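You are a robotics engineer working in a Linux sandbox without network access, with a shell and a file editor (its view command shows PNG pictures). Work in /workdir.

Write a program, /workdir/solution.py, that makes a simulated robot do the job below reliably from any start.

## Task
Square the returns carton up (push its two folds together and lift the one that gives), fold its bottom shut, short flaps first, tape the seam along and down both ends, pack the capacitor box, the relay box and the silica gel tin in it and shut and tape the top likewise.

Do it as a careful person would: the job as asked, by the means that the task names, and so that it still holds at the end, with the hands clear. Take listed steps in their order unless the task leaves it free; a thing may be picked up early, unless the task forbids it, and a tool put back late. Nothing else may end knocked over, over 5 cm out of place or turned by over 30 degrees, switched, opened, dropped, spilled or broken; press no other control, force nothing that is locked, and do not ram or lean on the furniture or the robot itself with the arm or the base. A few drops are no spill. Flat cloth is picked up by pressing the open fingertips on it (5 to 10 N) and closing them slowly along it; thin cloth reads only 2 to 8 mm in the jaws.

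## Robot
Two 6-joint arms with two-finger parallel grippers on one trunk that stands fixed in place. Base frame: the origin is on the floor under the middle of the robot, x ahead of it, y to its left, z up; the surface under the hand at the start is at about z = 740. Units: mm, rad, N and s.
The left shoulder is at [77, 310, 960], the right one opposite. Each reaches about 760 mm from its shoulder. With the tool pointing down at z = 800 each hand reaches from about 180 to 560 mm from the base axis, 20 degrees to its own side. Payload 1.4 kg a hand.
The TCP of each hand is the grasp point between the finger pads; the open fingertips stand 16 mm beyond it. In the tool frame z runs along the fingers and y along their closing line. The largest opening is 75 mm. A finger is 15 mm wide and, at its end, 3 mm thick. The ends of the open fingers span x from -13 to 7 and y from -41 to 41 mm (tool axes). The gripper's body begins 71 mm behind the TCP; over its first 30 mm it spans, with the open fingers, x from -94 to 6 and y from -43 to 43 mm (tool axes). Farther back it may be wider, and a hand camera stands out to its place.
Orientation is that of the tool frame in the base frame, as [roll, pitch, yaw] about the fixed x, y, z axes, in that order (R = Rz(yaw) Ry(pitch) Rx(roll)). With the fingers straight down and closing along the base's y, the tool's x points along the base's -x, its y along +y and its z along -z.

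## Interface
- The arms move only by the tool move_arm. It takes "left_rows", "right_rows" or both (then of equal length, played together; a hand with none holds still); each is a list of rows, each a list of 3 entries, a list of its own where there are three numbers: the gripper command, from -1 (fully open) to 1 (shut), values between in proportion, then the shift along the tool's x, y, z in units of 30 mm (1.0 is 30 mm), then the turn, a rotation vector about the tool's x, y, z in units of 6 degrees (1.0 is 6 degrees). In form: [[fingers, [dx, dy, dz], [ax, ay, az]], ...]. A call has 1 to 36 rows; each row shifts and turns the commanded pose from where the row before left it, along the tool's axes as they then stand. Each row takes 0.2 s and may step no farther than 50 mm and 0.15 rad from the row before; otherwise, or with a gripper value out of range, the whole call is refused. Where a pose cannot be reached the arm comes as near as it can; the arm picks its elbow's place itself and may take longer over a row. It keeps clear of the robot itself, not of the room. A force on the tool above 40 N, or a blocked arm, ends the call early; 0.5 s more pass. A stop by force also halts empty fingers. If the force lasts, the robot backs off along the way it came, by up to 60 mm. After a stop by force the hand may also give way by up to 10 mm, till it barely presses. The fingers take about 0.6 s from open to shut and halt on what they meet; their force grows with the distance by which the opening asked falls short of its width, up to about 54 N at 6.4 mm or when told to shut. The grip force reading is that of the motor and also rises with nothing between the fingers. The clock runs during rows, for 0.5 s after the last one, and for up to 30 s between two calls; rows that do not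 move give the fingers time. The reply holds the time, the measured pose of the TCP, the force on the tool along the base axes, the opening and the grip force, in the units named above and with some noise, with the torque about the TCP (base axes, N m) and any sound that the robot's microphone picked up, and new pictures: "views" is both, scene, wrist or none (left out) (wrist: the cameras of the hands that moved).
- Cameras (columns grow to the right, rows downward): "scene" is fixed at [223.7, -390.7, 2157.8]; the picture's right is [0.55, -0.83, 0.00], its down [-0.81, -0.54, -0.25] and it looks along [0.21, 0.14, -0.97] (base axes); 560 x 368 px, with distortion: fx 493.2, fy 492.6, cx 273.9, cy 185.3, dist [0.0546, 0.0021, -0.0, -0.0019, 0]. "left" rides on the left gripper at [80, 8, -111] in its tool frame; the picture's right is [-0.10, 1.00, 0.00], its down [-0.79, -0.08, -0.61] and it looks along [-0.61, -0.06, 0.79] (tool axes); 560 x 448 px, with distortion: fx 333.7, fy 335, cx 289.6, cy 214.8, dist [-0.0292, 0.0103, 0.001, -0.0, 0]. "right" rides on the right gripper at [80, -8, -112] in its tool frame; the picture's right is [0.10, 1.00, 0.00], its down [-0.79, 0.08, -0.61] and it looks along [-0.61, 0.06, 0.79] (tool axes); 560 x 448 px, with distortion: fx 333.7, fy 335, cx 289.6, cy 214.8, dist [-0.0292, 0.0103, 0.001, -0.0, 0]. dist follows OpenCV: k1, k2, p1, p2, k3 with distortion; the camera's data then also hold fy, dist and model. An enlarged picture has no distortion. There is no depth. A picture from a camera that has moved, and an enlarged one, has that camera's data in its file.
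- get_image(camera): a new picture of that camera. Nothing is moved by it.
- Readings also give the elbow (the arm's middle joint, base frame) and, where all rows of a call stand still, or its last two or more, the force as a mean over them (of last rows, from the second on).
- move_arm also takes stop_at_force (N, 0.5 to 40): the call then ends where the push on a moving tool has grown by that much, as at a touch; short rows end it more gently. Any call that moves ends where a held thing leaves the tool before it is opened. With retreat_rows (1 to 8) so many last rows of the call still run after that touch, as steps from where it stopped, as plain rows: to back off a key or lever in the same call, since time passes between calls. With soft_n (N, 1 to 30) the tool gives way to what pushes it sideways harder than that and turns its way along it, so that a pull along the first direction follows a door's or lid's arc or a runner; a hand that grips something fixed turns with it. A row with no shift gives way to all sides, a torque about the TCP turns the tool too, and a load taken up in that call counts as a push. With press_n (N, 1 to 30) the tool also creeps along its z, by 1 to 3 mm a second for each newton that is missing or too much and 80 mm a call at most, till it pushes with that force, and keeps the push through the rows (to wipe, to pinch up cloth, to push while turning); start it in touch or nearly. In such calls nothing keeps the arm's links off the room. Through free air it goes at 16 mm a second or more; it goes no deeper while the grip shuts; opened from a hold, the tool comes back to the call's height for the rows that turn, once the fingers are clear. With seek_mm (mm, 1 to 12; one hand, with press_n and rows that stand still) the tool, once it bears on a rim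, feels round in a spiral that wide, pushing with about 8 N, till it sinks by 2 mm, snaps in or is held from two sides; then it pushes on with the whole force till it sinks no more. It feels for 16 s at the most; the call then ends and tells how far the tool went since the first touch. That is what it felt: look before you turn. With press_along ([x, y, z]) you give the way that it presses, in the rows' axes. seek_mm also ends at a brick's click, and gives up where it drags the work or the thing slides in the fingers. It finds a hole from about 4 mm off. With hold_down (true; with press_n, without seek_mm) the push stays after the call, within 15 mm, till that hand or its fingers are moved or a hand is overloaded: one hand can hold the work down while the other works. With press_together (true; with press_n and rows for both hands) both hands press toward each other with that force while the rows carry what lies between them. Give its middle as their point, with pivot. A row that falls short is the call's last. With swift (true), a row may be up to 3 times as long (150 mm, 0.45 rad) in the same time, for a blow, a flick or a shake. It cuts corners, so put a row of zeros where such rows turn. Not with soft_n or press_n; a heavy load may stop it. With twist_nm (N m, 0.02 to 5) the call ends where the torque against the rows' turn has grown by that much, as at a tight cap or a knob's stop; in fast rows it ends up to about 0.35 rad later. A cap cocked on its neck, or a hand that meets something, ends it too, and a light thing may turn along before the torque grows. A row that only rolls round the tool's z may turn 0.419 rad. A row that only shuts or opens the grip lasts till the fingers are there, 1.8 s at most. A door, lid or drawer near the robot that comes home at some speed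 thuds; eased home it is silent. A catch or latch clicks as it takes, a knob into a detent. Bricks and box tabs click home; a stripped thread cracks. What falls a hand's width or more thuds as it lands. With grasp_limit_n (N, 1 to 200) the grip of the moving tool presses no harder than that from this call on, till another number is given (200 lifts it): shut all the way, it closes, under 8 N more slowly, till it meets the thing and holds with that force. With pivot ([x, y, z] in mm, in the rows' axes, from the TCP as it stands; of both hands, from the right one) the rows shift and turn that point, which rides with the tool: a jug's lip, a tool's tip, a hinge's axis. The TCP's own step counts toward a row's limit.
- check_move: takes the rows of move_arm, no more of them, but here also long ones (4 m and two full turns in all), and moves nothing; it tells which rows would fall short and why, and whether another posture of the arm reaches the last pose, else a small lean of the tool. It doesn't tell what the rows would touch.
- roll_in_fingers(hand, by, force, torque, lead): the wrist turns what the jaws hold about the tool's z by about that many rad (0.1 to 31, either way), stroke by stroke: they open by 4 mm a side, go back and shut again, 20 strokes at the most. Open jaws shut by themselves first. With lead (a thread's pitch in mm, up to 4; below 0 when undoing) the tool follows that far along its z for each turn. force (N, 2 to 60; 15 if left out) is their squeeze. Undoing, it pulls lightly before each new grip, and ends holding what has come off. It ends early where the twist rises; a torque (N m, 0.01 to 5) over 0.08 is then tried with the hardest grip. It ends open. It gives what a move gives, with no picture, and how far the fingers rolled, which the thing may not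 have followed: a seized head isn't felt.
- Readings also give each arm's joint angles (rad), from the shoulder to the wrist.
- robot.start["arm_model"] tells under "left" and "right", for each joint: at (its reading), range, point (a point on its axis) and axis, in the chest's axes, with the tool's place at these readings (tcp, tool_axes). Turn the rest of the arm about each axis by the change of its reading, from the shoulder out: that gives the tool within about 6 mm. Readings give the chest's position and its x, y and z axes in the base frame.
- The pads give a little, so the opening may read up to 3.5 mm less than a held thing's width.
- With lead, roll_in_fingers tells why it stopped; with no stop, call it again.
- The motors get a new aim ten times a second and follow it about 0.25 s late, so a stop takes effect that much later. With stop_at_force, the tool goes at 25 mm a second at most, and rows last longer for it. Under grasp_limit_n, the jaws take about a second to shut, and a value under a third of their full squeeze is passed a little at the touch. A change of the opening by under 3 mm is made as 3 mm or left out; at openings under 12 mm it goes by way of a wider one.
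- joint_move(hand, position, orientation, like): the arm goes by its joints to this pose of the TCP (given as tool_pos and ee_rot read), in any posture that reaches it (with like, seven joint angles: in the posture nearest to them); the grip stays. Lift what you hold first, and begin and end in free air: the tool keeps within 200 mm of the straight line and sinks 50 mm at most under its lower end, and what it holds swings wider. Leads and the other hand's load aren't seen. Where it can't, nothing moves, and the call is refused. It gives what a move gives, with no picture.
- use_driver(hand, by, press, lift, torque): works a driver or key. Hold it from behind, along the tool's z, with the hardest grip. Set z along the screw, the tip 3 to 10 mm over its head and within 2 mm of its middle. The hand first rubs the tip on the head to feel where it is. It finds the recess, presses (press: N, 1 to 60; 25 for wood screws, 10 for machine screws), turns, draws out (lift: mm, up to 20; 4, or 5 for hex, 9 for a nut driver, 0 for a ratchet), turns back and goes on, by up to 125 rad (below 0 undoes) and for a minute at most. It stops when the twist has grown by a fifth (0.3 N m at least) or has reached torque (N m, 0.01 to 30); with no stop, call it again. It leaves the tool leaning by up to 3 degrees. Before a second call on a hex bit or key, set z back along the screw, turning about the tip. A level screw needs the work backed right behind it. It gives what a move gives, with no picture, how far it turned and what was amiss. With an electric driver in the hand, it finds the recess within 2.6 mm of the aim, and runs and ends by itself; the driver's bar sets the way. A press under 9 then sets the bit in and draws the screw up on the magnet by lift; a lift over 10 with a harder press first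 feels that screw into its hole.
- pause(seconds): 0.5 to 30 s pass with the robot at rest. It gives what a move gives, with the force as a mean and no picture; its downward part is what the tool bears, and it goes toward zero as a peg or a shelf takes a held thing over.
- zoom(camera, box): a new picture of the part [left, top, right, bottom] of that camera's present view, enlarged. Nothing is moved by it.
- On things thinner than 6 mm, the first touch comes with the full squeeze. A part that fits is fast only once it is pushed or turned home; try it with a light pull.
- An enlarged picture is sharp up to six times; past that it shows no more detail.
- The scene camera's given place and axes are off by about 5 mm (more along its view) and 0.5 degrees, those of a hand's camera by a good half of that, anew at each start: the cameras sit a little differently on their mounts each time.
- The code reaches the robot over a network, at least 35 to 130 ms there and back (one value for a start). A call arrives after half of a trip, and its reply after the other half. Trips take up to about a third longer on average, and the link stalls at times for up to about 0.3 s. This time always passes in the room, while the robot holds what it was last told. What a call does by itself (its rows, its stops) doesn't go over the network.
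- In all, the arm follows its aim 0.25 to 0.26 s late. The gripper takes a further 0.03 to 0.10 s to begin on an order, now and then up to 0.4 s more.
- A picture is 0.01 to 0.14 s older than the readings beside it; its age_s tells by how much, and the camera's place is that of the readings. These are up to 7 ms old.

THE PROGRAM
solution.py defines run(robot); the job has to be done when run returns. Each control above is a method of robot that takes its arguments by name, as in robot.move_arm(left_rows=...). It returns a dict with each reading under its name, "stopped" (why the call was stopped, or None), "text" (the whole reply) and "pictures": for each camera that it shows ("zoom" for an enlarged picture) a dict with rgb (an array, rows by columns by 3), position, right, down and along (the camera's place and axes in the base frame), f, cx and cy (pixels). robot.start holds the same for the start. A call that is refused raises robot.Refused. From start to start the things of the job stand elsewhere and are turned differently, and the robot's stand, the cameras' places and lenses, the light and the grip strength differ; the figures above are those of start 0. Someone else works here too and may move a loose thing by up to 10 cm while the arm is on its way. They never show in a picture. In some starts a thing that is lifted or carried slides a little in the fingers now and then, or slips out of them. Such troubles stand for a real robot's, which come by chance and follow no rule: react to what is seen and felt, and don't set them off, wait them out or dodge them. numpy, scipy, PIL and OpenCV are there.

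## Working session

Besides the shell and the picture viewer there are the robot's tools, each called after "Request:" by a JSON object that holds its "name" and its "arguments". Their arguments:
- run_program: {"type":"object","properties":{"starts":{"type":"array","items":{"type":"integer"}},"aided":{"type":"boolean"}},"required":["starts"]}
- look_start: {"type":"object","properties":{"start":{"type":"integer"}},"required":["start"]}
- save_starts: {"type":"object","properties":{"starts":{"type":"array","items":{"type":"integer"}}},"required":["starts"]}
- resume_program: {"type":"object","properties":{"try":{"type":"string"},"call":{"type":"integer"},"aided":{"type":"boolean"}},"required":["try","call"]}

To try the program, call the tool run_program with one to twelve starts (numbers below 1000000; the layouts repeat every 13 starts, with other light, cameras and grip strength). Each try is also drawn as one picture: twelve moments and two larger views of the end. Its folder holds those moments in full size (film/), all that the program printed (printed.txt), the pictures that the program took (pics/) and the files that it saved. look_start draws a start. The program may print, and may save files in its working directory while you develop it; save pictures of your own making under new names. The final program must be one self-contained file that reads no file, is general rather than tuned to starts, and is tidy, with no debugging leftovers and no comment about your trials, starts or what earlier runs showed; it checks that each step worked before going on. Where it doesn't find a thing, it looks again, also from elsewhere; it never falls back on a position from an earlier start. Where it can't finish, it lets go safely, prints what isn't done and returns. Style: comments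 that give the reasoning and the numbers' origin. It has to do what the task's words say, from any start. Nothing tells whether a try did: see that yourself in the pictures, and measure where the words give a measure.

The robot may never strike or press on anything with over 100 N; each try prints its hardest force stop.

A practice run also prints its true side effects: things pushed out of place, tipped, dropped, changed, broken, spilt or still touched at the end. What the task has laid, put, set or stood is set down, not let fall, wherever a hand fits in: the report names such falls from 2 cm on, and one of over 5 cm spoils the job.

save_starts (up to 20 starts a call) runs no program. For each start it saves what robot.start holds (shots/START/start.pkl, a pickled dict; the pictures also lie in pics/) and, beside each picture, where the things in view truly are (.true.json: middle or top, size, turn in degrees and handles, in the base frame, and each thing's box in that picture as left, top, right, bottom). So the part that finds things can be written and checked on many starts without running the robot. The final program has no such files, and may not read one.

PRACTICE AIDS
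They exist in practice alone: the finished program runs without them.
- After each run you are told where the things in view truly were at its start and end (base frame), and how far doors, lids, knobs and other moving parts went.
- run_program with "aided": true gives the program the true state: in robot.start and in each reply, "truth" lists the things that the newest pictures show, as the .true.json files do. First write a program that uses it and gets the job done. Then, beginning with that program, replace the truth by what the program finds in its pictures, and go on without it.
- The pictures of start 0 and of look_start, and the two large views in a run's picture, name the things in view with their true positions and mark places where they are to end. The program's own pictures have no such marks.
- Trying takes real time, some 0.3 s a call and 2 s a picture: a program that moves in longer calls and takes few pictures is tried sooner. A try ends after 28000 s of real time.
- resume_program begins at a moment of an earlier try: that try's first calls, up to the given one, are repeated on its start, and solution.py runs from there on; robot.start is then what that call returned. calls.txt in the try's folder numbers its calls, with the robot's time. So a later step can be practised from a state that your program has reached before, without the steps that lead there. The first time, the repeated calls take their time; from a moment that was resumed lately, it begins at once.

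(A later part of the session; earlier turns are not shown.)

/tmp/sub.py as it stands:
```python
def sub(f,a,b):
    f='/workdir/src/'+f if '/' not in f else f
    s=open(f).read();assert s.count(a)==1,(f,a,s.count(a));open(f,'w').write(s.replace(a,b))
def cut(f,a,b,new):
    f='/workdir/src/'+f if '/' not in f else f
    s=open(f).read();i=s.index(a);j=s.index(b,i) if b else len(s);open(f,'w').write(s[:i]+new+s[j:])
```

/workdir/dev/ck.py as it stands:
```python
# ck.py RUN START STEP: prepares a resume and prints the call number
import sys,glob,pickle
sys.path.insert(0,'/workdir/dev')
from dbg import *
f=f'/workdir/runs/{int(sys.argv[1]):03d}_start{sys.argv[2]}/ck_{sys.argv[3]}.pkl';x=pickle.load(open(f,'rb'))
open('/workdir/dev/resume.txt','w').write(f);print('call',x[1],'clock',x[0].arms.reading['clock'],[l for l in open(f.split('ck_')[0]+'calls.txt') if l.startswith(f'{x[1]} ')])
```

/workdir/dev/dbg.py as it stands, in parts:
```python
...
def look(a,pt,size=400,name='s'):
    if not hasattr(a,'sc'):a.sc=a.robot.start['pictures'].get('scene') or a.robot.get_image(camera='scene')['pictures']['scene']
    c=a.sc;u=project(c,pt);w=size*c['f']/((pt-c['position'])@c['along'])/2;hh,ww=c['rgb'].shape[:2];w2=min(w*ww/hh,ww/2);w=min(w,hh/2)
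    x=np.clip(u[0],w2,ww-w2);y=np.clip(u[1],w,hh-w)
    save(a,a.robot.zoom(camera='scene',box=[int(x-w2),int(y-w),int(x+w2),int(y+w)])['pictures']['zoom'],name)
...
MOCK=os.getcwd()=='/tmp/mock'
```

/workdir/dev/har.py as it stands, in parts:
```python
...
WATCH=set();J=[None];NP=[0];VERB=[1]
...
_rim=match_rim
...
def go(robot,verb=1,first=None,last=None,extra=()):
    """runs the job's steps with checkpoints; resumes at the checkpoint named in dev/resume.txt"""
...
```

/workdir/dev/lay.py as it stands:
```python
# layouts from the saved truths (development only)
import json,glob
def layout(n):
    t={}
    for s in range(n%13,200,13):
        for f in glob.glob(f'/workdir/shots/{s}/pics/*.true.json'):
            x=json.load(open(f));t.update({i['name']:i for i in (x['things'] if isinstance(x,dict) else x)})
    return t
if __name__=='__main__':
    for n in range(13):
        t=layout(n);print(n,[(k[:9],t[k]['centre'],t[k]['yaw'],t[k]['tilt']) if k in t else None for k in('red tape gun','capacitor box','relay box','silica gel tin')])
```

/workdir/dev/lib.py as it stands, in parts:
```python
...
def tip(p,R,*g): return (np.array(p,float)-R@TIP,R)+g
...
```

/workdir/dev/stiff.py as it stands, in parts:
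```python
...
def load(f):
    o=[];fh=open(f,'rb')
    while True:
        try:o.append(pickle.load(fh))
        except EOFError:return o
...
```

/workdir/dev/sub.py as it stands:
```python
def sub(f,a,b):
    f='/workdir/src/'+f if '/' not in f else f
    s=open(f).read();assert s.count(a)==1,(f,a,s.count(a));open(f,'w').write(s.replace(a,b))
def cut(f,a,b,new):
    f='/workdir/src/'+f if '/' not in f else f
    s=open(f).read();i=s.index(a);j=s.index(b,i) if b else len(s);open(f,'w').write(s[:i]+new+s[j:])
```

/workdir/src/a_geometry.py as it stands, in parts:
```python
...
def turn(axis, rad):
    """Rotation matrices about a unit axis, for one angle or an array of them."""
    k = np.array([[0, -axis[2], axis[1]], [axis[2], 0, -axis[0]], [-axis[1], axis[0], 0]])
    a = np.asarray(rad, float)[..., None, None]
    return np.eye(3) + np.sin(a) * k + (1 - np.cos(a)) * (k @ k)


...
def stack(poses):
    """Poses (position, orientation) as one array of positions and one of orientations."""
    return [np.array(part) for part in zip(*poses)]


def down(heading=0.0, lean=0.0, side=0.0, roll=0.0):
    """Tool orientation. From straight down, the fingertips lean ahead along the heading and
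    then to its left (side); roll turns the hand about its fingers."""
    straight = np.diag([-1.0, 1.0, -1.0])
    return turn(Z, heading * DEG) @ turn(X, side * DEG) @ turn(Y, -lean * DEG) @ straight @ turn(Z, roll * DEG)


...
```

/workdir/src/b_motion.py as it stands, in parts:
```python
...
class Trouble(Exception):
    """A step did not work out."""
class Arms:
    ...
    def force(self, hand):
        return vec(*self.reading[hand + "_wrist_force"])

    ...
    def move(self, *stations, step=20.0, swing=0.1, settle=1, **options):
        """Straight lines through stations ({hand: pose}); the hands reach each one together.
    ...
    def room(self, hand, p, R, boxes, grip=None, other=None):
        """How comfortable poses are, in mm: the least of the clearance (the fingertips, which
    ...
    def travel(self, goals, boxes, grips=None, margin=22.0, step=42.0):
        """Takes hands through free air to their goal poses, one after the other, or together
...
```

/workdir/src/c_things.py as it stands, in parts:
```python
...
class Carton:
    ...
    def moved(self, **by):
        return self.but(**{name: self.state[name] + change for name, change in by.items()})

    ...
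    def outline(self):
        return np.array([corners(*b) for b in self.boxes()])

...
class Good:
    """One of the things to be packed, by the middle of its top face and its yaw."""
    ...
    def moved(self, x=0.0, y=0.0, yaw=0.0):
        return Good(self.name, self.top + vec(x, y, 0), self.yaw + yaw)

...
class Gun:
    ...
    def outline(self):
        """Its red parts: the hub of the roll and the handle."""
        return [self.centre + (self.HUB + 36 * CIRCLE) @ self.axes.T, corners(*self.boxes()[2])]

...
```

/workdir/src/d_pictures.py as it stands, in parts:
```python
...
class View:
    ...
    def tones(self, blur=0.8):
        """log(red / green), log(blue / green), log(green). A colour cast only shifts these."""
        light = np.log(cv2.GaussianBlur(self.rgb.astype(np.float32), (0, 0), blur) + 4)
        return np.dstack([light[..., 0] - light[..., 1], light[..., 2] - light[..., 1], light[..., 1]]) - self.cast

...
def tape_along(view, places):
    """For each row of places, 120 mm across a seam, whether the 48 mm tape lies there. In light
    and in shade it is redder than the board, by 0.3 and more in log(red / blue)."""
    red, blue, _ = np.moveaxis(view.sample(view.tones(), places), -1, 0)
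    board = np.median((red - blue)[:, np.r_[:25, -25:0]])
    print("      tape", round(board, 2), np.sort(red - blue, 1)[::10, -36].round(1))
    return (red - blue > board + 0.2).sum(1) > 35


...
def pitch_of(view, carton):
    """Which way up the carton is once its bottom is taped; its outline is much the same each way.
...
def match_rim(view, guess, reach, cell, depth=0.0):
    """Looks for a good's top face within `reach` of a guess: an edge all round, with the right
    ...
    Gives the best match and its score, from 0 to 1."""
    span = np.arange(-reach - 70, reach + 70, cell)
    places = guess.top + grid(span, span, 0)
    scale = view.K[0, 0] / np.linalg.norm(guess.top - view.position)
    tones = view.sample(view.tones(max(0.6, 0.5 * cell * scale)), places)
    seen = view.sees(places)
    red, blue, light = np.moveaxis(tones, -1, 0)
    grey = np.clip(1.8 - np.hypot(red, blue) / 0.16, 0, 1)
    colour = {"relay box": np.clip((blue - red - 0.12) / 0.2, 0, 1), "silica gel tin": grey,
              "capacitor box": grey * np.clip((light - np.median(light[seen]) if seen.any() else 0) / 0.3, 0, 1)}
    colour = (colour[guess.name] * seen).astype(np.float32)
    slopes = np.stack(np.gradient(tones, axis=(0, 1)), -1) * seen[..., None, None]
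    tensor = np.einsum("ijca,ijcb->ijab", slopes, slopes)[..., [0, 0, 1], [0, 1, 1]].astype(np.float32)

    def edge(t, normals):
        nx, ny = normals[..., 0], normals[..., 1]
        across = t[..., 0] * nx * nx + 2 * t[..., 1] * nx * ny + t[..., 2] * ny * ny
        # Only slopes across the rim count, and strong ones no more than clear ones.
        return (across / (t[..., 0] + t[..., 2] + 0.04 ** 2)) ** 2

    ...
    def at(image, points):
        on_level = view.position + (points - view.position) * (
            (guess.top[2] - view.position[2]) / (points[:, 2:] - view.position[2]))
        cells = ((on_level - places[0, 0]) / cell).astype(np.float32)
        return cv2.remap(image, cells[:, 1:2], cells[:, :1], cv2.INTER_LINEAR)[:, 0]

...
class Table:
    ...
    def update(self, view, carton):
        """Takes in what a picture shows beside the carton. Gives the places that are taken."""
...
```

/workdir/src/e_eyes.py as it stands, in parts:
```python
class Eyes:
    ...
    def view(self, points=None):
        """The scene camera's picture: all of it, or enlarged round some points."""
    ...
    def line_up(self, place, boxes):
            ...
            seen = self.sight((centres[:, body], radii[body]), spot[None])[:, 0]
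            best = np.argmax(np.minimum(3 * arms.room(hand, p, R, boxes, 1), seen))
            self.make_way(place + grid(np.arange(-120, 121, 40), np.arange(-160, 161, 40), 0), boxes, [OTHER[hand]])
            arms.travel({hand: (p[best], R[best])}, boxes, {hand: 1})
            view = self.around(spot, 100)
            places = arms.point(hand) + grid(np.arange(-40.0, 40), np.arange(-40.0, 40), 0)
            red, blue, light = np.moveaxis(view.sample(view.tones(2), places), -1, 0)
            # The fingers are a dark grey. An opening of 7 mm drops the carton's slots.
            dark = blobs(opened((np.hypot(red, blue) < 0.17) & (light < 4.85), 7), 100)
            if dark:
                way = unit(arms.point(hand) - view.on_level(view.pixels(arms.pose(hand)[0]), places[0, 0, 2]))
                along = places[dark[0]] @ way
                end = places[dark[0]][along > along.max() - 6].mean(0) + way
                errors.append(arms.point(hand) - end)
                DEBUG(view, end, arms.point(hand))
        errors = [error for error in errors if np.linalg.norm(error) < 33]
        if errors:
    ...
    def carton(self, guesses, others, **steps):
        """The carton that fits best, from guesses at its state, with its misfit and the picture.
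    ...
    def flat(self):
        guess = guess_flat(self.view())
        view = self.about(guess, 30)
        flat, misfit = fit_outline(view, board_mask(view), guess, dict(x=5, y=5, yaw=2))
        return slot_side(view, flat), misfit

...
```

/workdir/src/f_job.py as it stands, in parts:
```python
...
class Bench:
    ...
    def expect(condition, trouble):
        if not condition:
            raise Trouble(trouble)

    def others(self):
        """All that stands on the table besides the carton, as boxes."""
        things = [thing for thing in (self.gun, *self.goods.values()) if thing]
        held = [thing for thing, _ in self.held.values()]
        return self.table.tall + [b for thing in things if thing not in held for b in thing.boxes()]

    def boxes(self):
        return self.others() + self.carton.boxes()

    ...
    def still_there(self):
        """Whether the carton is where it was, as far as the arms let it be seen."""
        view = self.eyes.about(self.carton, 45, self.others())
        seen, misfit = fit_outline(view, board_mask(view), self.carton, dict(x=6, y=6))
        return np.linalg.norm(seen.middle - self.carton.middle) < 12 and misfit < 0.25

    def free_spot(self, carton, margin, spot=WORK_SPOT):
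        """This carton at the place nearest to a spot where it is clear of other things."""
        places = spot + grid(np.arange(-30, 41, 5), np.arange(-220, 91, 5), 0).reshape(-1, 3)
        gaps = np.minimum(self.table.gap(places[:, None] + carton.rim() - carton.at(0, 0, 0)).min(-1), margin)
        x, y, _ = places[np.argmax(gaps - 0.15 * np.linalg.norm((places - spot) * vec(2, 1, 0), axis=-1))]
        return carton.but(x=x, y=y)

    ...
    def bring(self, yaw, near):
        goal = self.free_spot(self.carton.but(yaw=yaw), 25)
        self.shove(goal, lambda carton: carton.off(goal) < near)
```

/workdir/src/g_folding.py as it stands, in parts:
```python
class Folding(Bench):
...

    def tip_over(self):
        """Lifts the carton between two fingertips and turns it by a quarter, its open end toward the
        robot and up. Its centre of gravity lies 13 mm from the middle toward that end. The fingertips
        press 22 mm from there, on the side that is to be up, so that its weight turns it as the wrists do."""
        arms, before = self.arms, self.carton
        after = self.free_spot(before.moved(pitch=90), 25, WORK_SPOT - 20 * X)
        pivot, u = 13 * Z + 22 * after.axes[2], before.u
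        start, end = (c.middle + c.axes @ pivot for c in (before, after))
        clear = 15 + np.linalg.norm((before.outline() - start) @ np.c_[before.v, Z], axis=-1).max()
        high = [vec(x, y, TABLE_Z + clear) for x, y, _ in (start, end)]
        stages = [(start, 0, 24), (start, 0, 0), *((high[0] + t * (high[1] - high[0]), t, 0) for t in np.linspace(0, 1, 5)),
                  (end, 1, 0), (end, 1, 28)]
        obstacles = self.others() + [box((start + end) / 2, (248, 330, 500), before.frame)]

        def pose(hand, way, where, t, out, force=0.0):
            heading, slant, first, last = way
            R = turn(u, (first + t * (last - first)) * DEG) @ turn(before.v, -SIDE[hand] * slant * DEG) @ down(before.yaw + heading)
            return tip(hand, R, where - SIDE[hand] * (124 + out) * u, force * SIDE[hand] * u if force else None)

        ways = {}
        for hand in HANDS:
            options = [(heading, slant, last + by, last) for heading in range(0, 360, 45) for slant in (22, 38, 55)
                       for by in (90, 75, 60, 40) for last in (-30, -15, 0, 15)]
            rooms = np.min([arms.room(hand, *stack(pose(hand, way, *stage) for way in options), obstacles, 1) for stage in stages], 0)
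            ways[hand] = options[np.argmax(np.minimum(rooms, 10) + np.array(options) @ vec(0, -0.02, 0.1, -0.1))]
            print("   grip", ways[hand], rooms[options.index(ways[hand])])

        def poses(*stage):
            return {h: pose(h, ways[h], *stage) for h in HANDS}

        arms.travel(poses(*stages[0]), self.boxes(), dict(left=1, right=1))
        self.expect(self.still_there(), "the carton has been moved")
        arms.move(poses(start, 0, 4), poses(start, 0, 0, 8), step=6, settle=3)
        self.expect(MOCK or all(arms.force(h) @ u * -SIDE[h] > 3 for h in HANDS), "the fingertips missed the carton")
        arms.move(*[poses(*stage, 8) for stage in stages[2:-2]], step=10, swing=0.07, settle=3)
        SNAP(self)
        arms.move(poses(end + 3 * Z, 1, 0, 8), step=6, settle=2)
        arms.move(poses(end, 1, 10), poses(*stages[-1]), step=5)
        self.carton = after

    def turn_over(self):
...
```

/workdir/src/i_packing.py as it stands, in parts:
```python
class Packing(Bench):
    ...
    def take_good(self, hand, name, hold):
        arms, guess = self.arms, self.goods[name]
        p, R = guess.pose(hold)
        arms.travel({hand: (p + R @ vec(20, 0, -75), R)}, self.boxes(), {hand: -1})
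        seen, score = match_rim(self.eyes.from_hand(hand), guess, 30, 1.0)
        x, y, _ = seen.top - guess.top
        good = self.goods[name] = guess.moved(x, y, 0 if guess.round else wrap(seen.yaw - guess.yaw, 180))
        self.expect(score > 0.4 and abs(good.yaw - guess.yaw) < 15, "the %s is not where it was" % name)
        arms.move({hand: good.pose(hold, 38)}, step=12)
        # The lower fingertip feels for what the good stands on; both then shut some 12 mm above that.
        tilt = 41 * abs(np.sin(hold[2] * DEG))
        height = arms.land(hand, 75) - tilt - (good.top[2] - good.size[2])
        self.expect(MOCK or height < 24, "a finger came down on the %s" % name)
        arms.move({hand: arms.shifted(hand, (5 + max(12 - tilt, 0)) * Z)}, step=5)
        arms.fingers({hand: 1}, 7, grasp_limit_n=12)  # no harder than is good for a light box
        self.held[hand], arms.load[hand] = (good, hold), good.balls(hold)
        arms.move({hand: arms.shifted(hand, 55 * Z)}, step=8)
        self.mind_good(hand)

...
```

View /tmp/a.png

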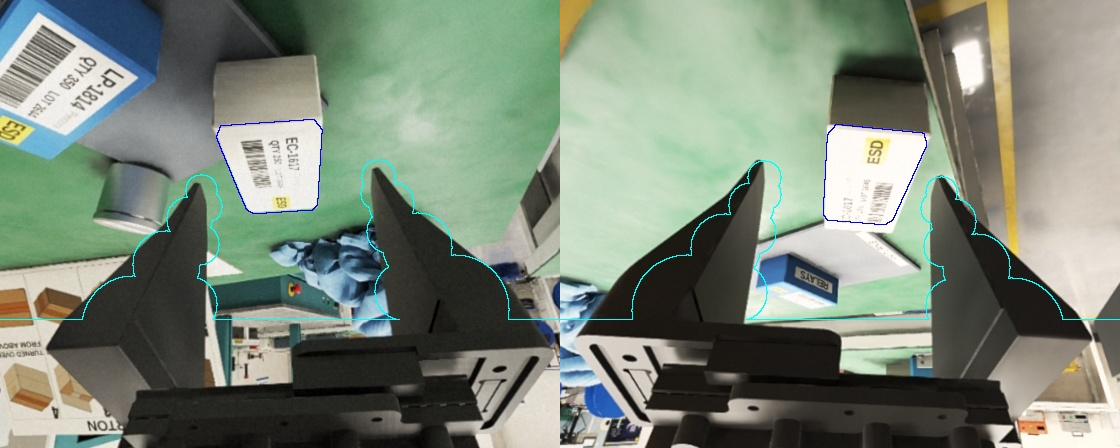

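```bash
cd /workdir; export OMP_NUM_THREADS=1; grep -anE "tip_over|turn_over|^   T|look|grip|face|tape " runs/064_start6/out.txt | head -40 | cut -c1-220; python3 - <<'E'
import sys;sys.path.insert(0,'dev')
from dbg import *
for n in('v054','v055','v060'):
    v=pickle.load(open(f'runs/064_start6/{n}_rim.pkl','rb'));t=v.tones()
    print(n,'median',np.median(t[:300,:,2]),'top',t[180,280 if n=='v054' else 300].round(2),t[140,290].round(2))
E
cat dev/dbg.py | head -70
```

```text
4:  look t=642 C(452,-162,y45,p-90,s88)
5:   T  KBF=90 cap[599 328 769]y-21t0 [ 387 -228  876] y45 t90 mid=[ 450. -168.] FBF=90 LBF=90 LW=89 rel[494 263 766]y-79t0 RBF=90 sil[611 190 769]y-178t14
6:      tape 0.52 [1.4 1.4 1.4 1.4 1.4 1.4 1.4 1.4 1.4 1.4 1.4 1.4 1.4 1.4 1.4 1.4 1.4 1.4 1.4 1.4 1.4 1.3]
20:  look t=672 C(456,-180,y10,p-90,s88)
21:   T  KBF=90 cap[599 328 769]y-21t0 [ 368 -200  876] y10 t90 mid=[ 454. -187.] FBF=90 LBF=90 LW=89 rel[494 263 766]y-79t0 RBF=90 sil[611 190 769]y-178t14
22:   grip (0, 38, 60, -30) 12.213654154873637
23:   grip (315, 38, 75, 15) 10.508367334128934
25:  tip_over:295 t=682 | l [411 -65 864] e=[ 8 16 -9] F=[-3 10  2] | r [ 455 -309  864] e=[ 10 -16  -7] F=[ 1 -9  0]
26:   T  KBF=90 cap[599 328 769]y-21t0 [ 368 -194  877] y10 t90 mid=[ 454. -181.] FBF=90 LBF=90 LW=89 rel[494 263 766]y-79t0 RBF=90 sil[611 190 769]y-178t14
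27:  tip_over:297 t=690 | l [395 -64 919] e=[-4 10 -9] F=[-5  8 -2] | r [ 450 -310  919] e=[  5 -16 -12] F=[ 0 -6  0]
28:   T  KBF=90 cap[599 328 769]y-21t0 [ 484 -169  947] y12 t127 mid=[ 399. -189.] FBF=90 LBF=90 LW=89 rel[494 263 766]y-79t0 RBF=90 sil[611 190 769]y-178t14
30:  tip_over:299 t=693 | l [395 -66 855] e=[-5  9 -8] F=[-3  8  1] | r [ 451 -310  854] e=[  6 -16 -10] F=[ 0 -7  0]
31:   T  KBF=90 cap[599 328 769]y-21t0 [ 487 -169  878] y12 t123 mid=[ 402. -189.] FBF=90 LBF=90 LW=89 rel[494 263 766]y-79t0 RBF=90 sil[611 190 769]y-178t14
32:  tip_over:300 t=696 | l [395 -39 848] e=[ 1 -1 -3] F=[ 2 -1  0] | r [ 450 -339  851] e=[ 0 -2  0] F=[-1  2  0]
33:   T  KBF=90 cap[599 328 769]y-21t0 [ 507 -161  792] y14 t90 mid=[ 423. -184.] FBF=90 LBF=90 LW=89 rel[494 263 766]y-79t0 RBF=90 sil[611 190 769]y-178t14
35:  look t=699 C(471,-170,y16,p0,s88)
36:   T  KBF=90 cap[599 328 769]y-21t0 [ 507 -161  792] y14 t90 mid=[ 423. -184.] LW=89 rel[494 263 766]y-79t0 RBF=90 sil[611 190 769]y-178t14
37:      tape 0.66 [1.  0.9 0.9 0.9 0.9 0.9 0.9 0.9 0.9 0.8 0.9 0.9 0.9 0.9 0.8 0.9 0.9 0.9 0.8 0.8 0.8 0.8]
38:   grip (0, 38, 60, -30) 12.573029639081824
39:   grip (225, 38, 75, 15) 6.948240203605252
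45:  look t=717 C(427,-179,y15,p-90,s88)
46:   T  KBF=90 cap[599 328 769]y-21t0 [ 507 -161  792] y14 t90 mid=[ 423. -184.] FBF=90 LBF=90 rel[494 263 766]y-79t0 RBF=90 RW=89 sil[611 190 769]y-178t14
49:  look t=722 C(427,-178,y14,p-90,s88)
50:   T  KBF=90 cap[599 328 769]y-21t0 [ 507 -161  792] y14 t90 mid=[ 423. -184.] LW=89 rel[494 263 766]y-79t0 RBF=90 sil[611 190 769]y-178t14
51:      tape 0.8 [0.8 0.7 0.8 0.7 0.8 0.8 0.8 0.8 0.8 0.8 0.8 0.8 0.8 0.8 0.8 0.8 0.9 0.9 0.9 0.9 0.8 0.8]
52:      face -1.9 -0.14
55:  look t=722 C(427,-179,y15,p90,s88)
56:   T  KBF=90 cap[599 328 769]y-21t0 [ 507 -161  792] y14 t90 mid=[ 423. -184.] LW=89 rel[494 263 766]y-79t0 RBF=90 sil[611 190 769]y-178t14
57:   grip (0, 25, 0) [ 7.8 26.4 37.1 12.6 -0.  -0. ]
58:   grip 23 (180, 30, 0) [330.  80. 786.] 60 (180, 30, 0)
61:   T  KBF=90 cap[599 328 769]y-21t0 [ 507 -161  792] y14 t90 mid=[ 423. -184.] rel[494 263 766]y-79t0 RBF=90 RW=89 sil[611 190 769]y-178t14
65:   T  KBF=90 cap[599 328 769]y-21t0 [ 507 -161  792] y14 t90 mid=[ 423. -184.] rel[494 263 766]y-79t0 RBF=90 RW=89 sil[611 190 769]y-178t14
67:   T  KBF=90 cap[598 325 769]y-22t0 [ 507 -161  792] y14 t90 mid=[ 423. -184.] rel[494 263 766]y-79t0 RBF=90 RW=89 sil[611 190 769]y-178t14
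69:   T  KBF=90 cap[595 325 820]y-22t1 [ 507 -161  792] y14 t90 mid=[ 423. -184.] rel[494 263 766]y-79t0 RBF=90 RW=89 sil[611 190 769]y-178t14
71:   T  KBF=90 cap[330  83 789]y-119t2 [ 507 -161  792] y14 t90 mid=[ 423. -184.] FBF=90 LBF=90 LW=89 rel[494 263 766]y-79t0 sil[611 190 769]y-178t14
76:   T  KBF=90 cap[331  83 761]y-119t0 [ 507 -161  792] y14 t90 mid=[ 423. -184.] FBF=90 LBF=90 LW=89 rel[494 263 766]y-79t0 sil[611 190 769]y-178t14
78:   T  KBF=90 cap[331  83 761]y-119t0 [ 507 -161  792] y14 t90 mid=[ 423. -184.] LBF=90 LW=89 rel[494 263 766]y-79t0 sil[611 190 769]y-178t14
84:  look t=779 C(427,-179,y15,p90,s88)
85:   T  KBF=90 cap[331  83 761]y-119t0 [ 507 -161  792] y14 t90 mid=[ 423. -184.] FBF=90 rel[494 263 766]y-79t0 RBF=90 RW=89 sil[611 190 769]y-178t14
88:  look t=784 C(428,-180,y15,p90,s88)
v054 median 5.1041994 top [ 0.  -0.   5.4] [ 0.  -0.   5.2]
v055 median 5.2875285 top [ 0.  -0.   5.5] [ 0.  -0.   5.5]
v060 median 5.325774 top [ 0.  -0.   5.4] [ 0.  -0.   5.6]
# development harness: loads the parts of the program and adds logging
import sys,glob,pickle,os
for _f in sorted(glob.glob('/workdir/src/*.py')):
    exec(compile(open(_f).read(),_f,'exec'),globals())
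np.set_printoptions(precision=1,suppress=True,linewidth=170)
from lib import project,ray as _ray,onz
_play=Arms.play
WORLD=[]
def _logged(s,paths,settle=1,**k):
    for h,v in paths.items():
        q,m=inverse(h,np.array([a for a,b in v]),np.array([b for a,b in v]))
        if m.min()<.02:print('WARN reach',h,round(m.min(),2),q[m.argmin()]/DEG)
        d=box_gaps(s.balls(h,q),FIXED+WORLD);d[:,[0,1,2,3,10,11,12,13]]=99
        if d.min()<0 and 'stop_at_force' not in k:print('WARN hits',h,round(d.min()),'ball',np.unravel_index(d.argmin(),d.shape)[1],'row',np.unravel_index(d.argmin(),d.shape)[0],'of',len(v))
    n=max(len(v) for v in paths.values())
    B=[s.balls(h,np.array([inverse(h,*paths[h][min(i,len(paths[h])-1)])[0] if h in paths else s.joints(h) for i in range(n)])) for h in HANDS]
    if ball_gap(*B).min()<3:print('WARN arms',round(ball_gap(*B).min()))
    ok=_play(s,paths,settle,**k)
    ex=[l for l in s.reading['text'].split('\n') if l and not l.startswith(('clock','left_','right_','chest')) and 'allow a turn' not in l and 'as was asked' not in l and not re.fullmatch(r'stops so far: \d+.{0,25}',l)]
    if ex:print('   |',*[e[:170] for e in ex])
    pickle.dump((dict(s.command),dict(s.grip),{k:v for k,v in s.reading.items() if k not in('pictures','truth')}),open('log.pkl','ab'))
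    return ok
Arms.play=_logged
def quiet(): sys.stdout=open('out.txt','w',buffering=1)
def resumed(robot,run):
    a=Arms(robot);f=open(glob.glob(f'/workdir/runs/{run:03d}_*' if isinstance(run,int) else f'/workdir/runs/{run}')[0]+'/log.pkl','rb')
    try:
        while True:
            x=pickle.load(f);c,r=x[0],x[-1];g=x[1] if len(x)==3 else {h:1 for h in HANDS}
            if r['clock']<=robot.start['clock']+.3:a.command,a.grip=c,g
    except EOFError:pass
    return a
def one(a,tag,hs=HANDS):
    o=f"{tag} t={a.reading['clock']:.0f}"
    for h in hs:
        o+=f" | {h[0]} {np.round(a.point(h)).astype(int)} e={np.round(a.pose(h)[0]-a.command[h][0]).astype(int)} F={np.round(a.force(h)).astype(int)}"
        if .5<a.width(h)<74:o+=f" w={a.width(h)}"
    print(o)
def truth(a):
    t=a.robot.check_move(right_rows=[[a.grip['right'],[0,0,0],[0,0,0]]]).get('truth') or []
    return {x['name'].replace('returns carton','').strip() or 'carton':x for x in t}
def state(a,tag='',gun=False):
    t=truth(a);o=[]
    for n,x in sorted(t.items()):
        if 'now' in x:
            if abs(x['now'])>=2 and n!='back wall' and not(n=='right wall' and 'left wall' in t):o.append(''.join(w[0] for w in n.replace('back','k').split()).upper()+f"={x['now']:.0f}")
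        elif n=='carton' or gun and 'gun' in n:o.append(f"{n[-3:]}={np.array(x['centre']).astype(int)} y{x['yaw']:.0f} t{x['tilt']}")
        elif 'tape' in n and 'gun' not in n:o.append(str(x))
    print('   S',tag,*o);return t
_n=[0]
def save(a,p,name):
    _n[0]+=1;f=f'v{_n[0]:02d}_{name}';cv2.imwrite(f+'.png',p['rgb'][:,:,::-1]);pickle.dump((p,{k:v for k,v in a.reading.items() if k!='pictures'}),open(f+'.pkl','wb'))
def look(a,pt,size=400,name='s'):
    if not hasattr(a,'sc'):a.sc=a.robot.start['pictures'].get('scene') or a.robot.get_image(camera='scene')['pictures']['scene']
    c=a.sc;u=project(c,pt);w=size*c['f']/((pt-c['position'])@c['along'])/2;hh,ww=c['rgb'].shape[:2];w2=min(w*ww/hh,ww/2);w=min(w,hh/2)
    x=np.clip(u[0],w2,ww-w2);y=np.clip(u[1],w,hh-w)
    save(a,a.robot.zoom(camera='scene',box=[int(x-w2),int(y-w),int(x+w2),int(y+w)])['pictures']['zoom'],name)
def wrist(a,h,name='w'): save(a,a.robot.get_image(camera=h)['pictures'][h],name)
def sleeve(O,M,th=90,bot=(0,0,0,0),top=(0,0,0,0)):
    import geo
    return [b[:3] for b in geo.carton(O,M,th,bot,top)]
def variant():
    # the n-th try since dev/var was emptied
    if os.getcwd()=='/tmp/mock':return int(os.environ.get('V',0))
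    for k in range(99):
        try:os.mkdir(f'/workdir/dev/var/{k}');print('variant',k,os.getcwd());return k
        except FileExistsError:pass
MOCK=os.getcwd()=='/tmp/mock'
```

```bash
cd /workdir; export OMP_NUM_THREADS=1; python3 - <<'E'
import sys;sys.path.insert(0,'dev')
from sub import *
sub('d_pictures.py','''    colour = {"relay box": np.clip((blue - red - 0.12) / 0.2, 0, 1), "silica gel tin": grey,
              "capacitor box": grey * np.clip((light - np.median(light[seen]) if seen.any() else 0) / 0.3, 0, 1)}
''','''    # The white box is brighter than what is round it, unless that too is bleached (5.55 is full scale).
    usual = min(np.median(light[seen]) if seen.any() else 0, 5.1 - view.cast[2])
    colour = {"relay box": np.clip((blue - red - 0.12) / 0.2, 0, 1), "silica gel tin": grey,
              "capacitor box": grey * np.clip((light - usual) / 0.3, 0, 1)}
''')
sub('d_pictures.py','by 0.3 and more in log','by 0.75 and more in log')
sub('d_pictures.py','board + 0.2)','board + 0.42)')
cut('g_folding.py','    def tip_over(self):',None,'''    def tip_over(self):
        """Lifts the carton between two fingertips, which press its end walls near the open end and
        off their middle. As the wrists turn, its weight swings that end toward the robot and up, to
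        within some 30 degrees of upright. It is then set on its lowest edge and rolled down flat."""
        arms, before, u = self.arms, self.carton, self.carton.u
        after = self.free_spot(before.but(pitch=90), 25)
        start, end = (c.middle + c.axes @ vec(0, 22, 26) for c in (before, after))
        edge = after.at(0, -89, 0)
        rolling = [edge + turn(u, back * DEG) @ (end - edge) for back in (48, 36, 24, 12, 0)]
        clear = 15 + np.linalg.norm((before.outline() - start) @ np.c_[before.v, Z], axis=-1).max()
        first, last = (vec(x, y, TABLE_Z + clear) for x, y, _ in (start, rolling[0]))
        way = [*((first + t * (last - first), t) for t in np.linspace(0, 1, 5)), *((where, 1) for where in rolling)]
        stages = [(start, 0, 24), (start, 0, 0), *((where, t, 0) for where, t in way[::2]), (end, 1, 0), (end, 1, 28)]
        obstacles = self.others() + [box((start + end) / 2, (248, 400, 500), before.frame)]

        def pose(hand, stance, where, t, out, force=0.0):
            heading, slant, at_first, at_last = stance
            R = (turn(u, (at_first + t * (at_last - at_first)) * DEG) @ turn(before.v, -SIDE[hand] * slant * DEG)
                 @ down(before.yaw + heading))
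            return tip(hand, R, where - SIDE[hand] * (124 + out) * u, force * SIDE[hand] * u if force else None)

        stances = {}
        for hand in HANDS:
            options = [(heading, slant, at_last + by, at_last) for heading in range(0, 360, 45) for slant in (22, 38, 55)
                       for by in (90, 75, 60, 40) for at_last in (-30, -15, 0, 15)]
            rooms = np.min([arms.room(hand, *stack(pose(hand, stance, *stage) for stance in options), obstacles, 1)
                            for stage in stages], 0)
            stances[hand] = options[np.argmax(np.minimum(rooms, 10) + np.array(options) @ vec(0, -0.02, 0.1, -0.1))]
            print("   grip", stances[hand], rooms[options.index(stances[hand])])

        def poses(*stage):
            return {h: pose(h, stances[h], *stage) for h in HANDS}

        arms.travel(poses(*stages[0]), self.boxes(), dict(left=1, right=1))
        self.expect(self.still_there(), "the carton has been moved")
        arms.move(poses(start, 0, 4), poses(start, 0, 0, 8), step=6, settle=3)
        self.expect(MOCK or all(arms.force(h) @ u * -SIDE[h] > 3 for h in HANDS), "the fingertips missed the carton")
        arms.move(*[poses(*stage, 0, 8) for stage in way[:5]], step=10, swing=0.07, settle=3)
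        arms.move(*[poses(*stage, 0, 8) for stage in way[5:]], step=8, settle=2)
        arms.move(poses(end, 1, 10), poses(*stages[-1]), step=5)
        self.carton = after

    def turn_over(self):
        if self.carton.flaps == SHUT:
            self.carton = self.carton.but(pitch=-90, flaps=OPEN, under=SHUT)
        for _ in range(4):
            pitch = pitch_of(self.look(), self.carton)
            if pitch != self.carton.pitch:
                self.carton = self.carton.but(pitch=pitch)
                self.look()
            if pitch == 90:
                return
            self.bring(FOLD_YAW, 50)
            self.tip_over()
        raise Trouble("the carton did not turn over")
''')
from dbg import *
import glob
for n in('v054','v055','v060','v065'):
    v=pickle.load(open(f'runs/064_start6/{n}_rim.pkl','rb'))
    g=Good('capacitor box',vec(602,323,788),157) if n=='v054' else Good('capacitor box',vec(330,80,786),60)
    r=match_rim(v,g,30,1.0);print(n,r[0].top,r[0].yaw,r[1])
for f in sorted(glob.glob('runs/059_*/v00*_tip.pkl')):
    v=pickle.load(open(f,'rb'));t=v.tones(2);m=(np.hypot(t[...,0],t[...,1])<.17)&v.hidden
    print(f,v.cast,np.percentile(t[...,2][m],(5,25,50,75,90)))
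E
python3 dev/mont.py 59 'v00*_tip.jpg' 3 0.8; cat solution.py; CK=/workdir/runs/063_start6/ck_flip.pkl python3 dev/mock.py 6; grep -aE "==|grip|Trying" /tmp/mock/out.txt | head
```

```text
v054 [602.1 322.8 788. ] 156.86254317151483 0.6984332682758964
v055 [330.   98.3 786. ] 59.65043806040457 0.3334233195481049
v060 [331.1  98.5 786. ] 59.385759375718685 0.32358426690059333
v065 [331.2  97.9 786. ] 59.52468442847012 0.3272063223906515
runs/059_start16/v006_tip.pkl [-0.  -0.   5.2] [-1.6 -1.1 -0.8 -0.7  0.3]
runs/059_start16/v007_tip.pkl [-0.  -0.   5.2] [-1.7 -1.5 -1.2 -1.  -0.8]
runs/059_start17/v007_tip.pkl [-0.   0.   5.3] [-1.9 -1.1 -0.6 -0.3  0.1]
runs/059_start17/v008_tip.pkl [-0.   0.   5.3] [-2.2 -1.6 -1.2 -1.1 -1. ]
runs/059_start25/v006_tip.pkl [ 0.  -0.1  5.2] [-2.1 -1.7 -1.4 -1.1 -0.9]
runs/059_start25/v007_tip.pkl [ 0.  -0.1  5.2] [-2.  -1.4 -0.7  0.3  0.4]
runs/059_start6/v006_tip.pkl [-0.1  0.   5.3] [-1.6 -1.1 -0.8 -0.5  0.2]
runs/059_start6/v007_tip.pkl [-0.1  0.   5.3] [-1.7 -1.5 -1.1 -1.  -0.6]
8 pics
import sys; sys.path.insert(0,'/workdir/dev')
from har import *
def run(robot):
    WATCH.update(['tip_over','take_good','put_good','pack'])
    go(robot,last=11 if not MOCK else None)
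WARN hits left -9 ball 36 row 0 of 1   after    land left 762
WARN hits right -5 ball 36 row 0 of 1   after    land right 764
WARN hits left -12 ball 36 row 0 of 1   after    land left 752
WARN hits right -7 ball 36 row 0 of 1   after    land right 759
WARN hits left -6 ball 36 row 0 of 1   after    land left 767
WARN hits right -2 ball 36 row 0 of 1   after    land right 771
WARN reach left -0.02 [-41.5  58.7 121.5 -89.  -21.5  86.6]   after   fold_long_flap:251
WARN reach right -0.01 [-17.4  78.8  30.9  88.3  41.4  80.5]   after   slide:171 t=1017 |
WARN reach right 0.0 [-21.2  73.7  34.6  86.8  38.7  75.3]   after   slide:172 t=1019 |
WARN hits right -3 ball 40 row 6 of 7   after   roll_tape:154 t=11
WARN hits right -3 ball 40 row 0 of 1   after   put_gun:24 t=1121 
WARN hits right -3 ball 40 row 6 of 7   after   carry_gun:42 t=114
WARN hits right -3 ball 40 row 0 of 1   after   put_gun:24 t=1148 
mock end DONE
== 8 turn it over call=252 t=642 real=0 cpu=0
   grip (0, 38, 75, -15) 12.573029639081824
   grip (225, 38, 55, 15) 5.958243243402315
== 9 pack the capacitor box call=270 t=688 real=3 cpu=3
   grip (0, 20, -6) [19.3 36.9 31.1 14.1 -6.7 -6.7]
   grip 23 (180, 30, 0) [330.  50. 786.] 60 (180, 30, 0)
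== 10 pack the relay box call=297 t=769 real=5 cpu=5
   grip (0, 25, -12) [38.4 45.4 21.7 12.4  0.1  0.1]
   grip 24 (0, 0, 0) [330.  20. 780.] 30 (0, 0, 0)
== 11 pack the silica gel tin call=325 t=848 real=7 cpu=7
```

View /tmp/a.png

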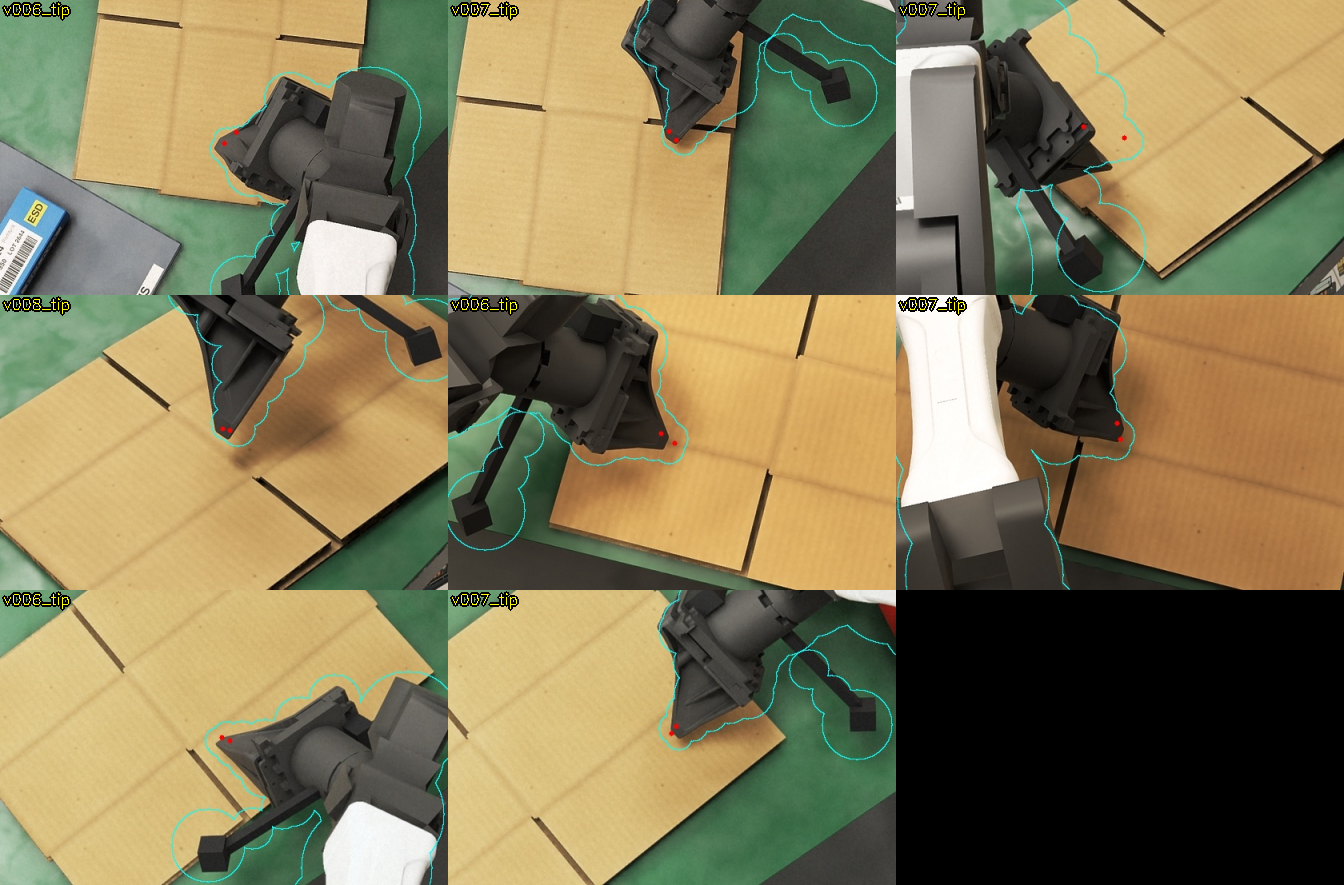

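```bash
cd /workdir; export OMP_NUM_THREADS=1; python3 - <<'E'
import sys;sys.path.insert(0,'dev')
from sub import *
sub('d_pictures.py','0.04 ** 2','0.03 ** 2')
sub('e_eyes.py','(light < 4.85)','(light < -0.35)')
from dbg import *
import glob
for n in('v054','v055','v060','v065'):
  for d in(0,5):
    v=pickle.load(open(f'runs/064_start6/{n}_rim.pkl','rb'))
    g=Good('capacitor box',vec(602,323,788),157) if n=='v054' else Good('capacitor box',vec(330,80,786),60)
    r=match_rim(v,g,30,1.0,d);r2=match_rim(v,g.moved(-70,60),30,1.0,d);print(n,d,r[0].top,round(r[0].yaw),round(r[1],2),'elsewhere',round(r2[1],2))
E
ls dev/*.pkl /tmp/*.py 2>/dev/null | head -30; grep -n "match_rim" -r src | cut -c1-150
```

```text
v054 0 [602.1 322.8 788. ] 157 0.79 elsewhere 0.2
v054 5 [602.  322.8 788.1] 157 0.79 elsewhere 0.15
v055 0 [329.8  98.3 786. ] 60 0.37 elsewhere 0.09
v055 5 [326.6  92.3 792.6] 61 0.45 elsewhere 0.07
v060 0 [331.1  98.6 786. ] 59 0.36 elsewhere 0.1
v060 5 [329.1  96.1 788.9] 60 0.39 elsewhere 0.1
v065 0 [331.2  98.5 786. ] 60 0.36 elsewhere 0.07
v065 5 [328.6  93.5 791.1] 61 0.46 elsewhere 0.07
/tmp/c.py
/tmp/e.py
/tmp/fit.py
/tmp/fm.py
/tmp/g.py
/tmp/h.py
/tmp/l.py
/tmp/m.py
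/tmp/map.py
/tmp/ov.py
/tmp/r1.py
/tmp/r2.py
/tmp/r3.py
/tmp/r4.py
/tmp/r5.py
/tmp/s.py
/tmp/s1.py
/tmp/s2.py
/tmp/s3.py
/tmp/s4.py
/tmp/sub.py
/tmp/t.py
src/i_packing.py:39:            good, score = match_rim(self.eyes.peer("left", spot, Z, self.boxes(), 210), Good(name, spot, 0), 110, 1.5)
src/i_packing.py:47:        seen, score = match_rim(self.eyes.from_hand(hand), guess, 30, 1.0)
src/e_eyes.py:167:            rough = match_rim(view, guess, 330, 2.5)[0]
src/e_eyes.py:168:            found = max(found, match_rim(self.around(rough.top, 85), rough, 20, 1.0), key=lambda match: match[1])
src/d_pictures.py:216:def match_rim(view, guess, reach, cell, depth=0.0):
```

```bash
cd /workdir; export OMP_NUM_THREADS=1; python3 - <<'E'
import sys;sys.path.insert(0,'dev')
from sub import *
sub('i_packing.py','guess, 30, 1.0)','guess, 30, 1.0, 5)')
sub('i_packing.py','score > 0.4 and','score > 0.27 and')
E
cat > solution.py <<'E'
import sys; sys.path.insert(0,'/workdir/dev')
from har import *
def run(robot):
    WATCH.update(['tip_over','put_good','pack'])
    go(robot,last=11 if not MOCK else None)
E
python3 dev/ck.py 63 6 flip
```

```text
call 252 clock 642.1 ['252 642.1 s get_image\n']
```

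Request:
{"name": "resume_program", "arguments": {"try": "063_start6", "call": 252, "aided": true}}

```text
start 6: the program ran to its end; ended at 1214 s after 249 calls; force stops 0; side effects: w gel tin is still touched; picture: runs/065_start6/film.png
truly, at the start (base frame, mm): returns carton middle [491.0, -7.0, 742.0], turned -85.0 degrees; capacitor box middle [599.0, 328.0, 769.0], turned -21.0 degrees; returns carton inside top [446.0, -11.0, 828.0], turned -85.0 degrees; relay box middle [494.0, 263.0, 766.0], turned -79.0 degrees; silica gel tin middle [611.0, 190.0, 769.0], turned -178.0 degrees; returns carton front bottom flap middle [397.0, -15.0, 742.0], turned to 0.0 degrees (shut 90.0, open 0.0); returns carton left bottom flap middle [398.0, 21.0, 749.0], turned to 0.0 degrees (shut 90.0, open 0.0); returns carton back bottom flap middle [412.0, -184.0, 752.0], turned to 0.0 degrees (shut 90.0, open 0.0); returns carton left wall middle [488.0, 28.0, 749.0], turned to 2.0 degrees (shut 90.0, open 0.0); returns carton back wall middle [505.0, -176.0, 752.0], turned to 178.0 degrees (shut 90.0, open 0.0); returns carton left top flap middle [578.0, 36.0, 749.0], turned to 0.0 degrees (shut 90.0, open 0.0); returns carton front top flap middle [584.0, 1.0, 742.0], turned to 0.0 degrees (shut 90.0, open 0.0); returns board middle [492.0, 263.0, 744.0], turned -79.0 degrees; returns carton back top flap middle [599.0, -168.0, 752.0], turned to 0.0 degrees (shut 90.0, open 0.0)
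truly, at the end (base frame, mm): returns carton middle [545.0, -157.0, 792.0], turned -76.0 degrees; capacitor box middle [424.0, -148.0, 768.0], turned -76.0 degrees; returns carton inside top [461.0, -178.0, 748.0], turned -76.0 degrees; relay box middle [492.0, -126.0, 765.0], turned -75.0 degrees; silica gel tin middle [477.0, -235.0, 982.0], turned 4.0 degrees; returns carton right top flap middle [491.0, -298.0, 882.0], turned to 0.2 degrees (shut 90.0, open 0.0); returns carton back top flap middle [377.0, -203.0, 886.0], turned to -0.2 degrees (shut 90.0, open 0.0); returns carton front top flap middle [545.0, -157.0, 886.0], turned to 0.2 degrees (shut 90.0, open 0.0); returns carton left top flap middle [432.0, -62.0, 882.0], turned to -0.0 degrees (shut 90.0, open 0.0); returns carton right wall middle [491.0, -298.0, 792.0], turned to 88.6 degrees (shut 90.0, open 0.0); returns carton back wall middle [378.0, -203.0, 792.0], turned to 91.4 degrees (shut 90.0, open 0.0); returns carton right bottom flap middle [480.0, -257.0, 746.0], turned to 89.9 degrees (shut 90.0, open 0.0); returns carton back bottom flap middle [420.0, -193.0, 742.0], turned to 90.1 degrees (shut 90.0, open 0.0); returns carton front bottom flap middle [503.0, -168.0, 742.0], turned to 90.1 degrees (shut 90.0, open 0.0); returns carton left wall middle [432.0, -62.0, 792.0], turned to 88.6 degrees (shut 90.0, open 0.0); returns carton left bottom flap middle [443.0, -104.0, 746.0], turned to 89.9 degrees (shut 90.0, open 0.0)
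truly, parts that move: returns carton front bottom flap turns from 90 (shut) to 0 (open) degrees: 0 at the start, 0 to 90.2 on the way, 90.1 at the end; returns carton left bottom flap turns from 90 (shut) to 0 (open) degrees: 0 at the start, 0 to 90 on the way, 89.9 at the end; returns carton back bottom flap turns from 90 (shut) to 0 (open) degrees: 0 at the start, 0 to 90.3 on the way, 90.1 at the end; returns carton left wall turns from 90 (shut) to 0 (open) degrees: 2 at the start, 2 to 88.6 on the way, 88.6 at the end; returns carton back wall turns from 90 (shut) to 0 (open) degrees: 178 at the start, 91.4 to 178 on the way, 91.4 at the end; returns carton left top flap turns from 90 (shut) to 0 (open) degrees: 0 at the start, 0 to 0 on the way, -0 at the end; returns carton front top flap turns from 90 (shut) to 0 (open) degrees: 0 at the start, -0.2 to 0.4 on the way, 0.2 at the end; returns carton back top flap turns from 90 (shut) to 0 (open) degrees: 0 at the start, -0.2 to 1.1 on the way, -0.2 at the end
```

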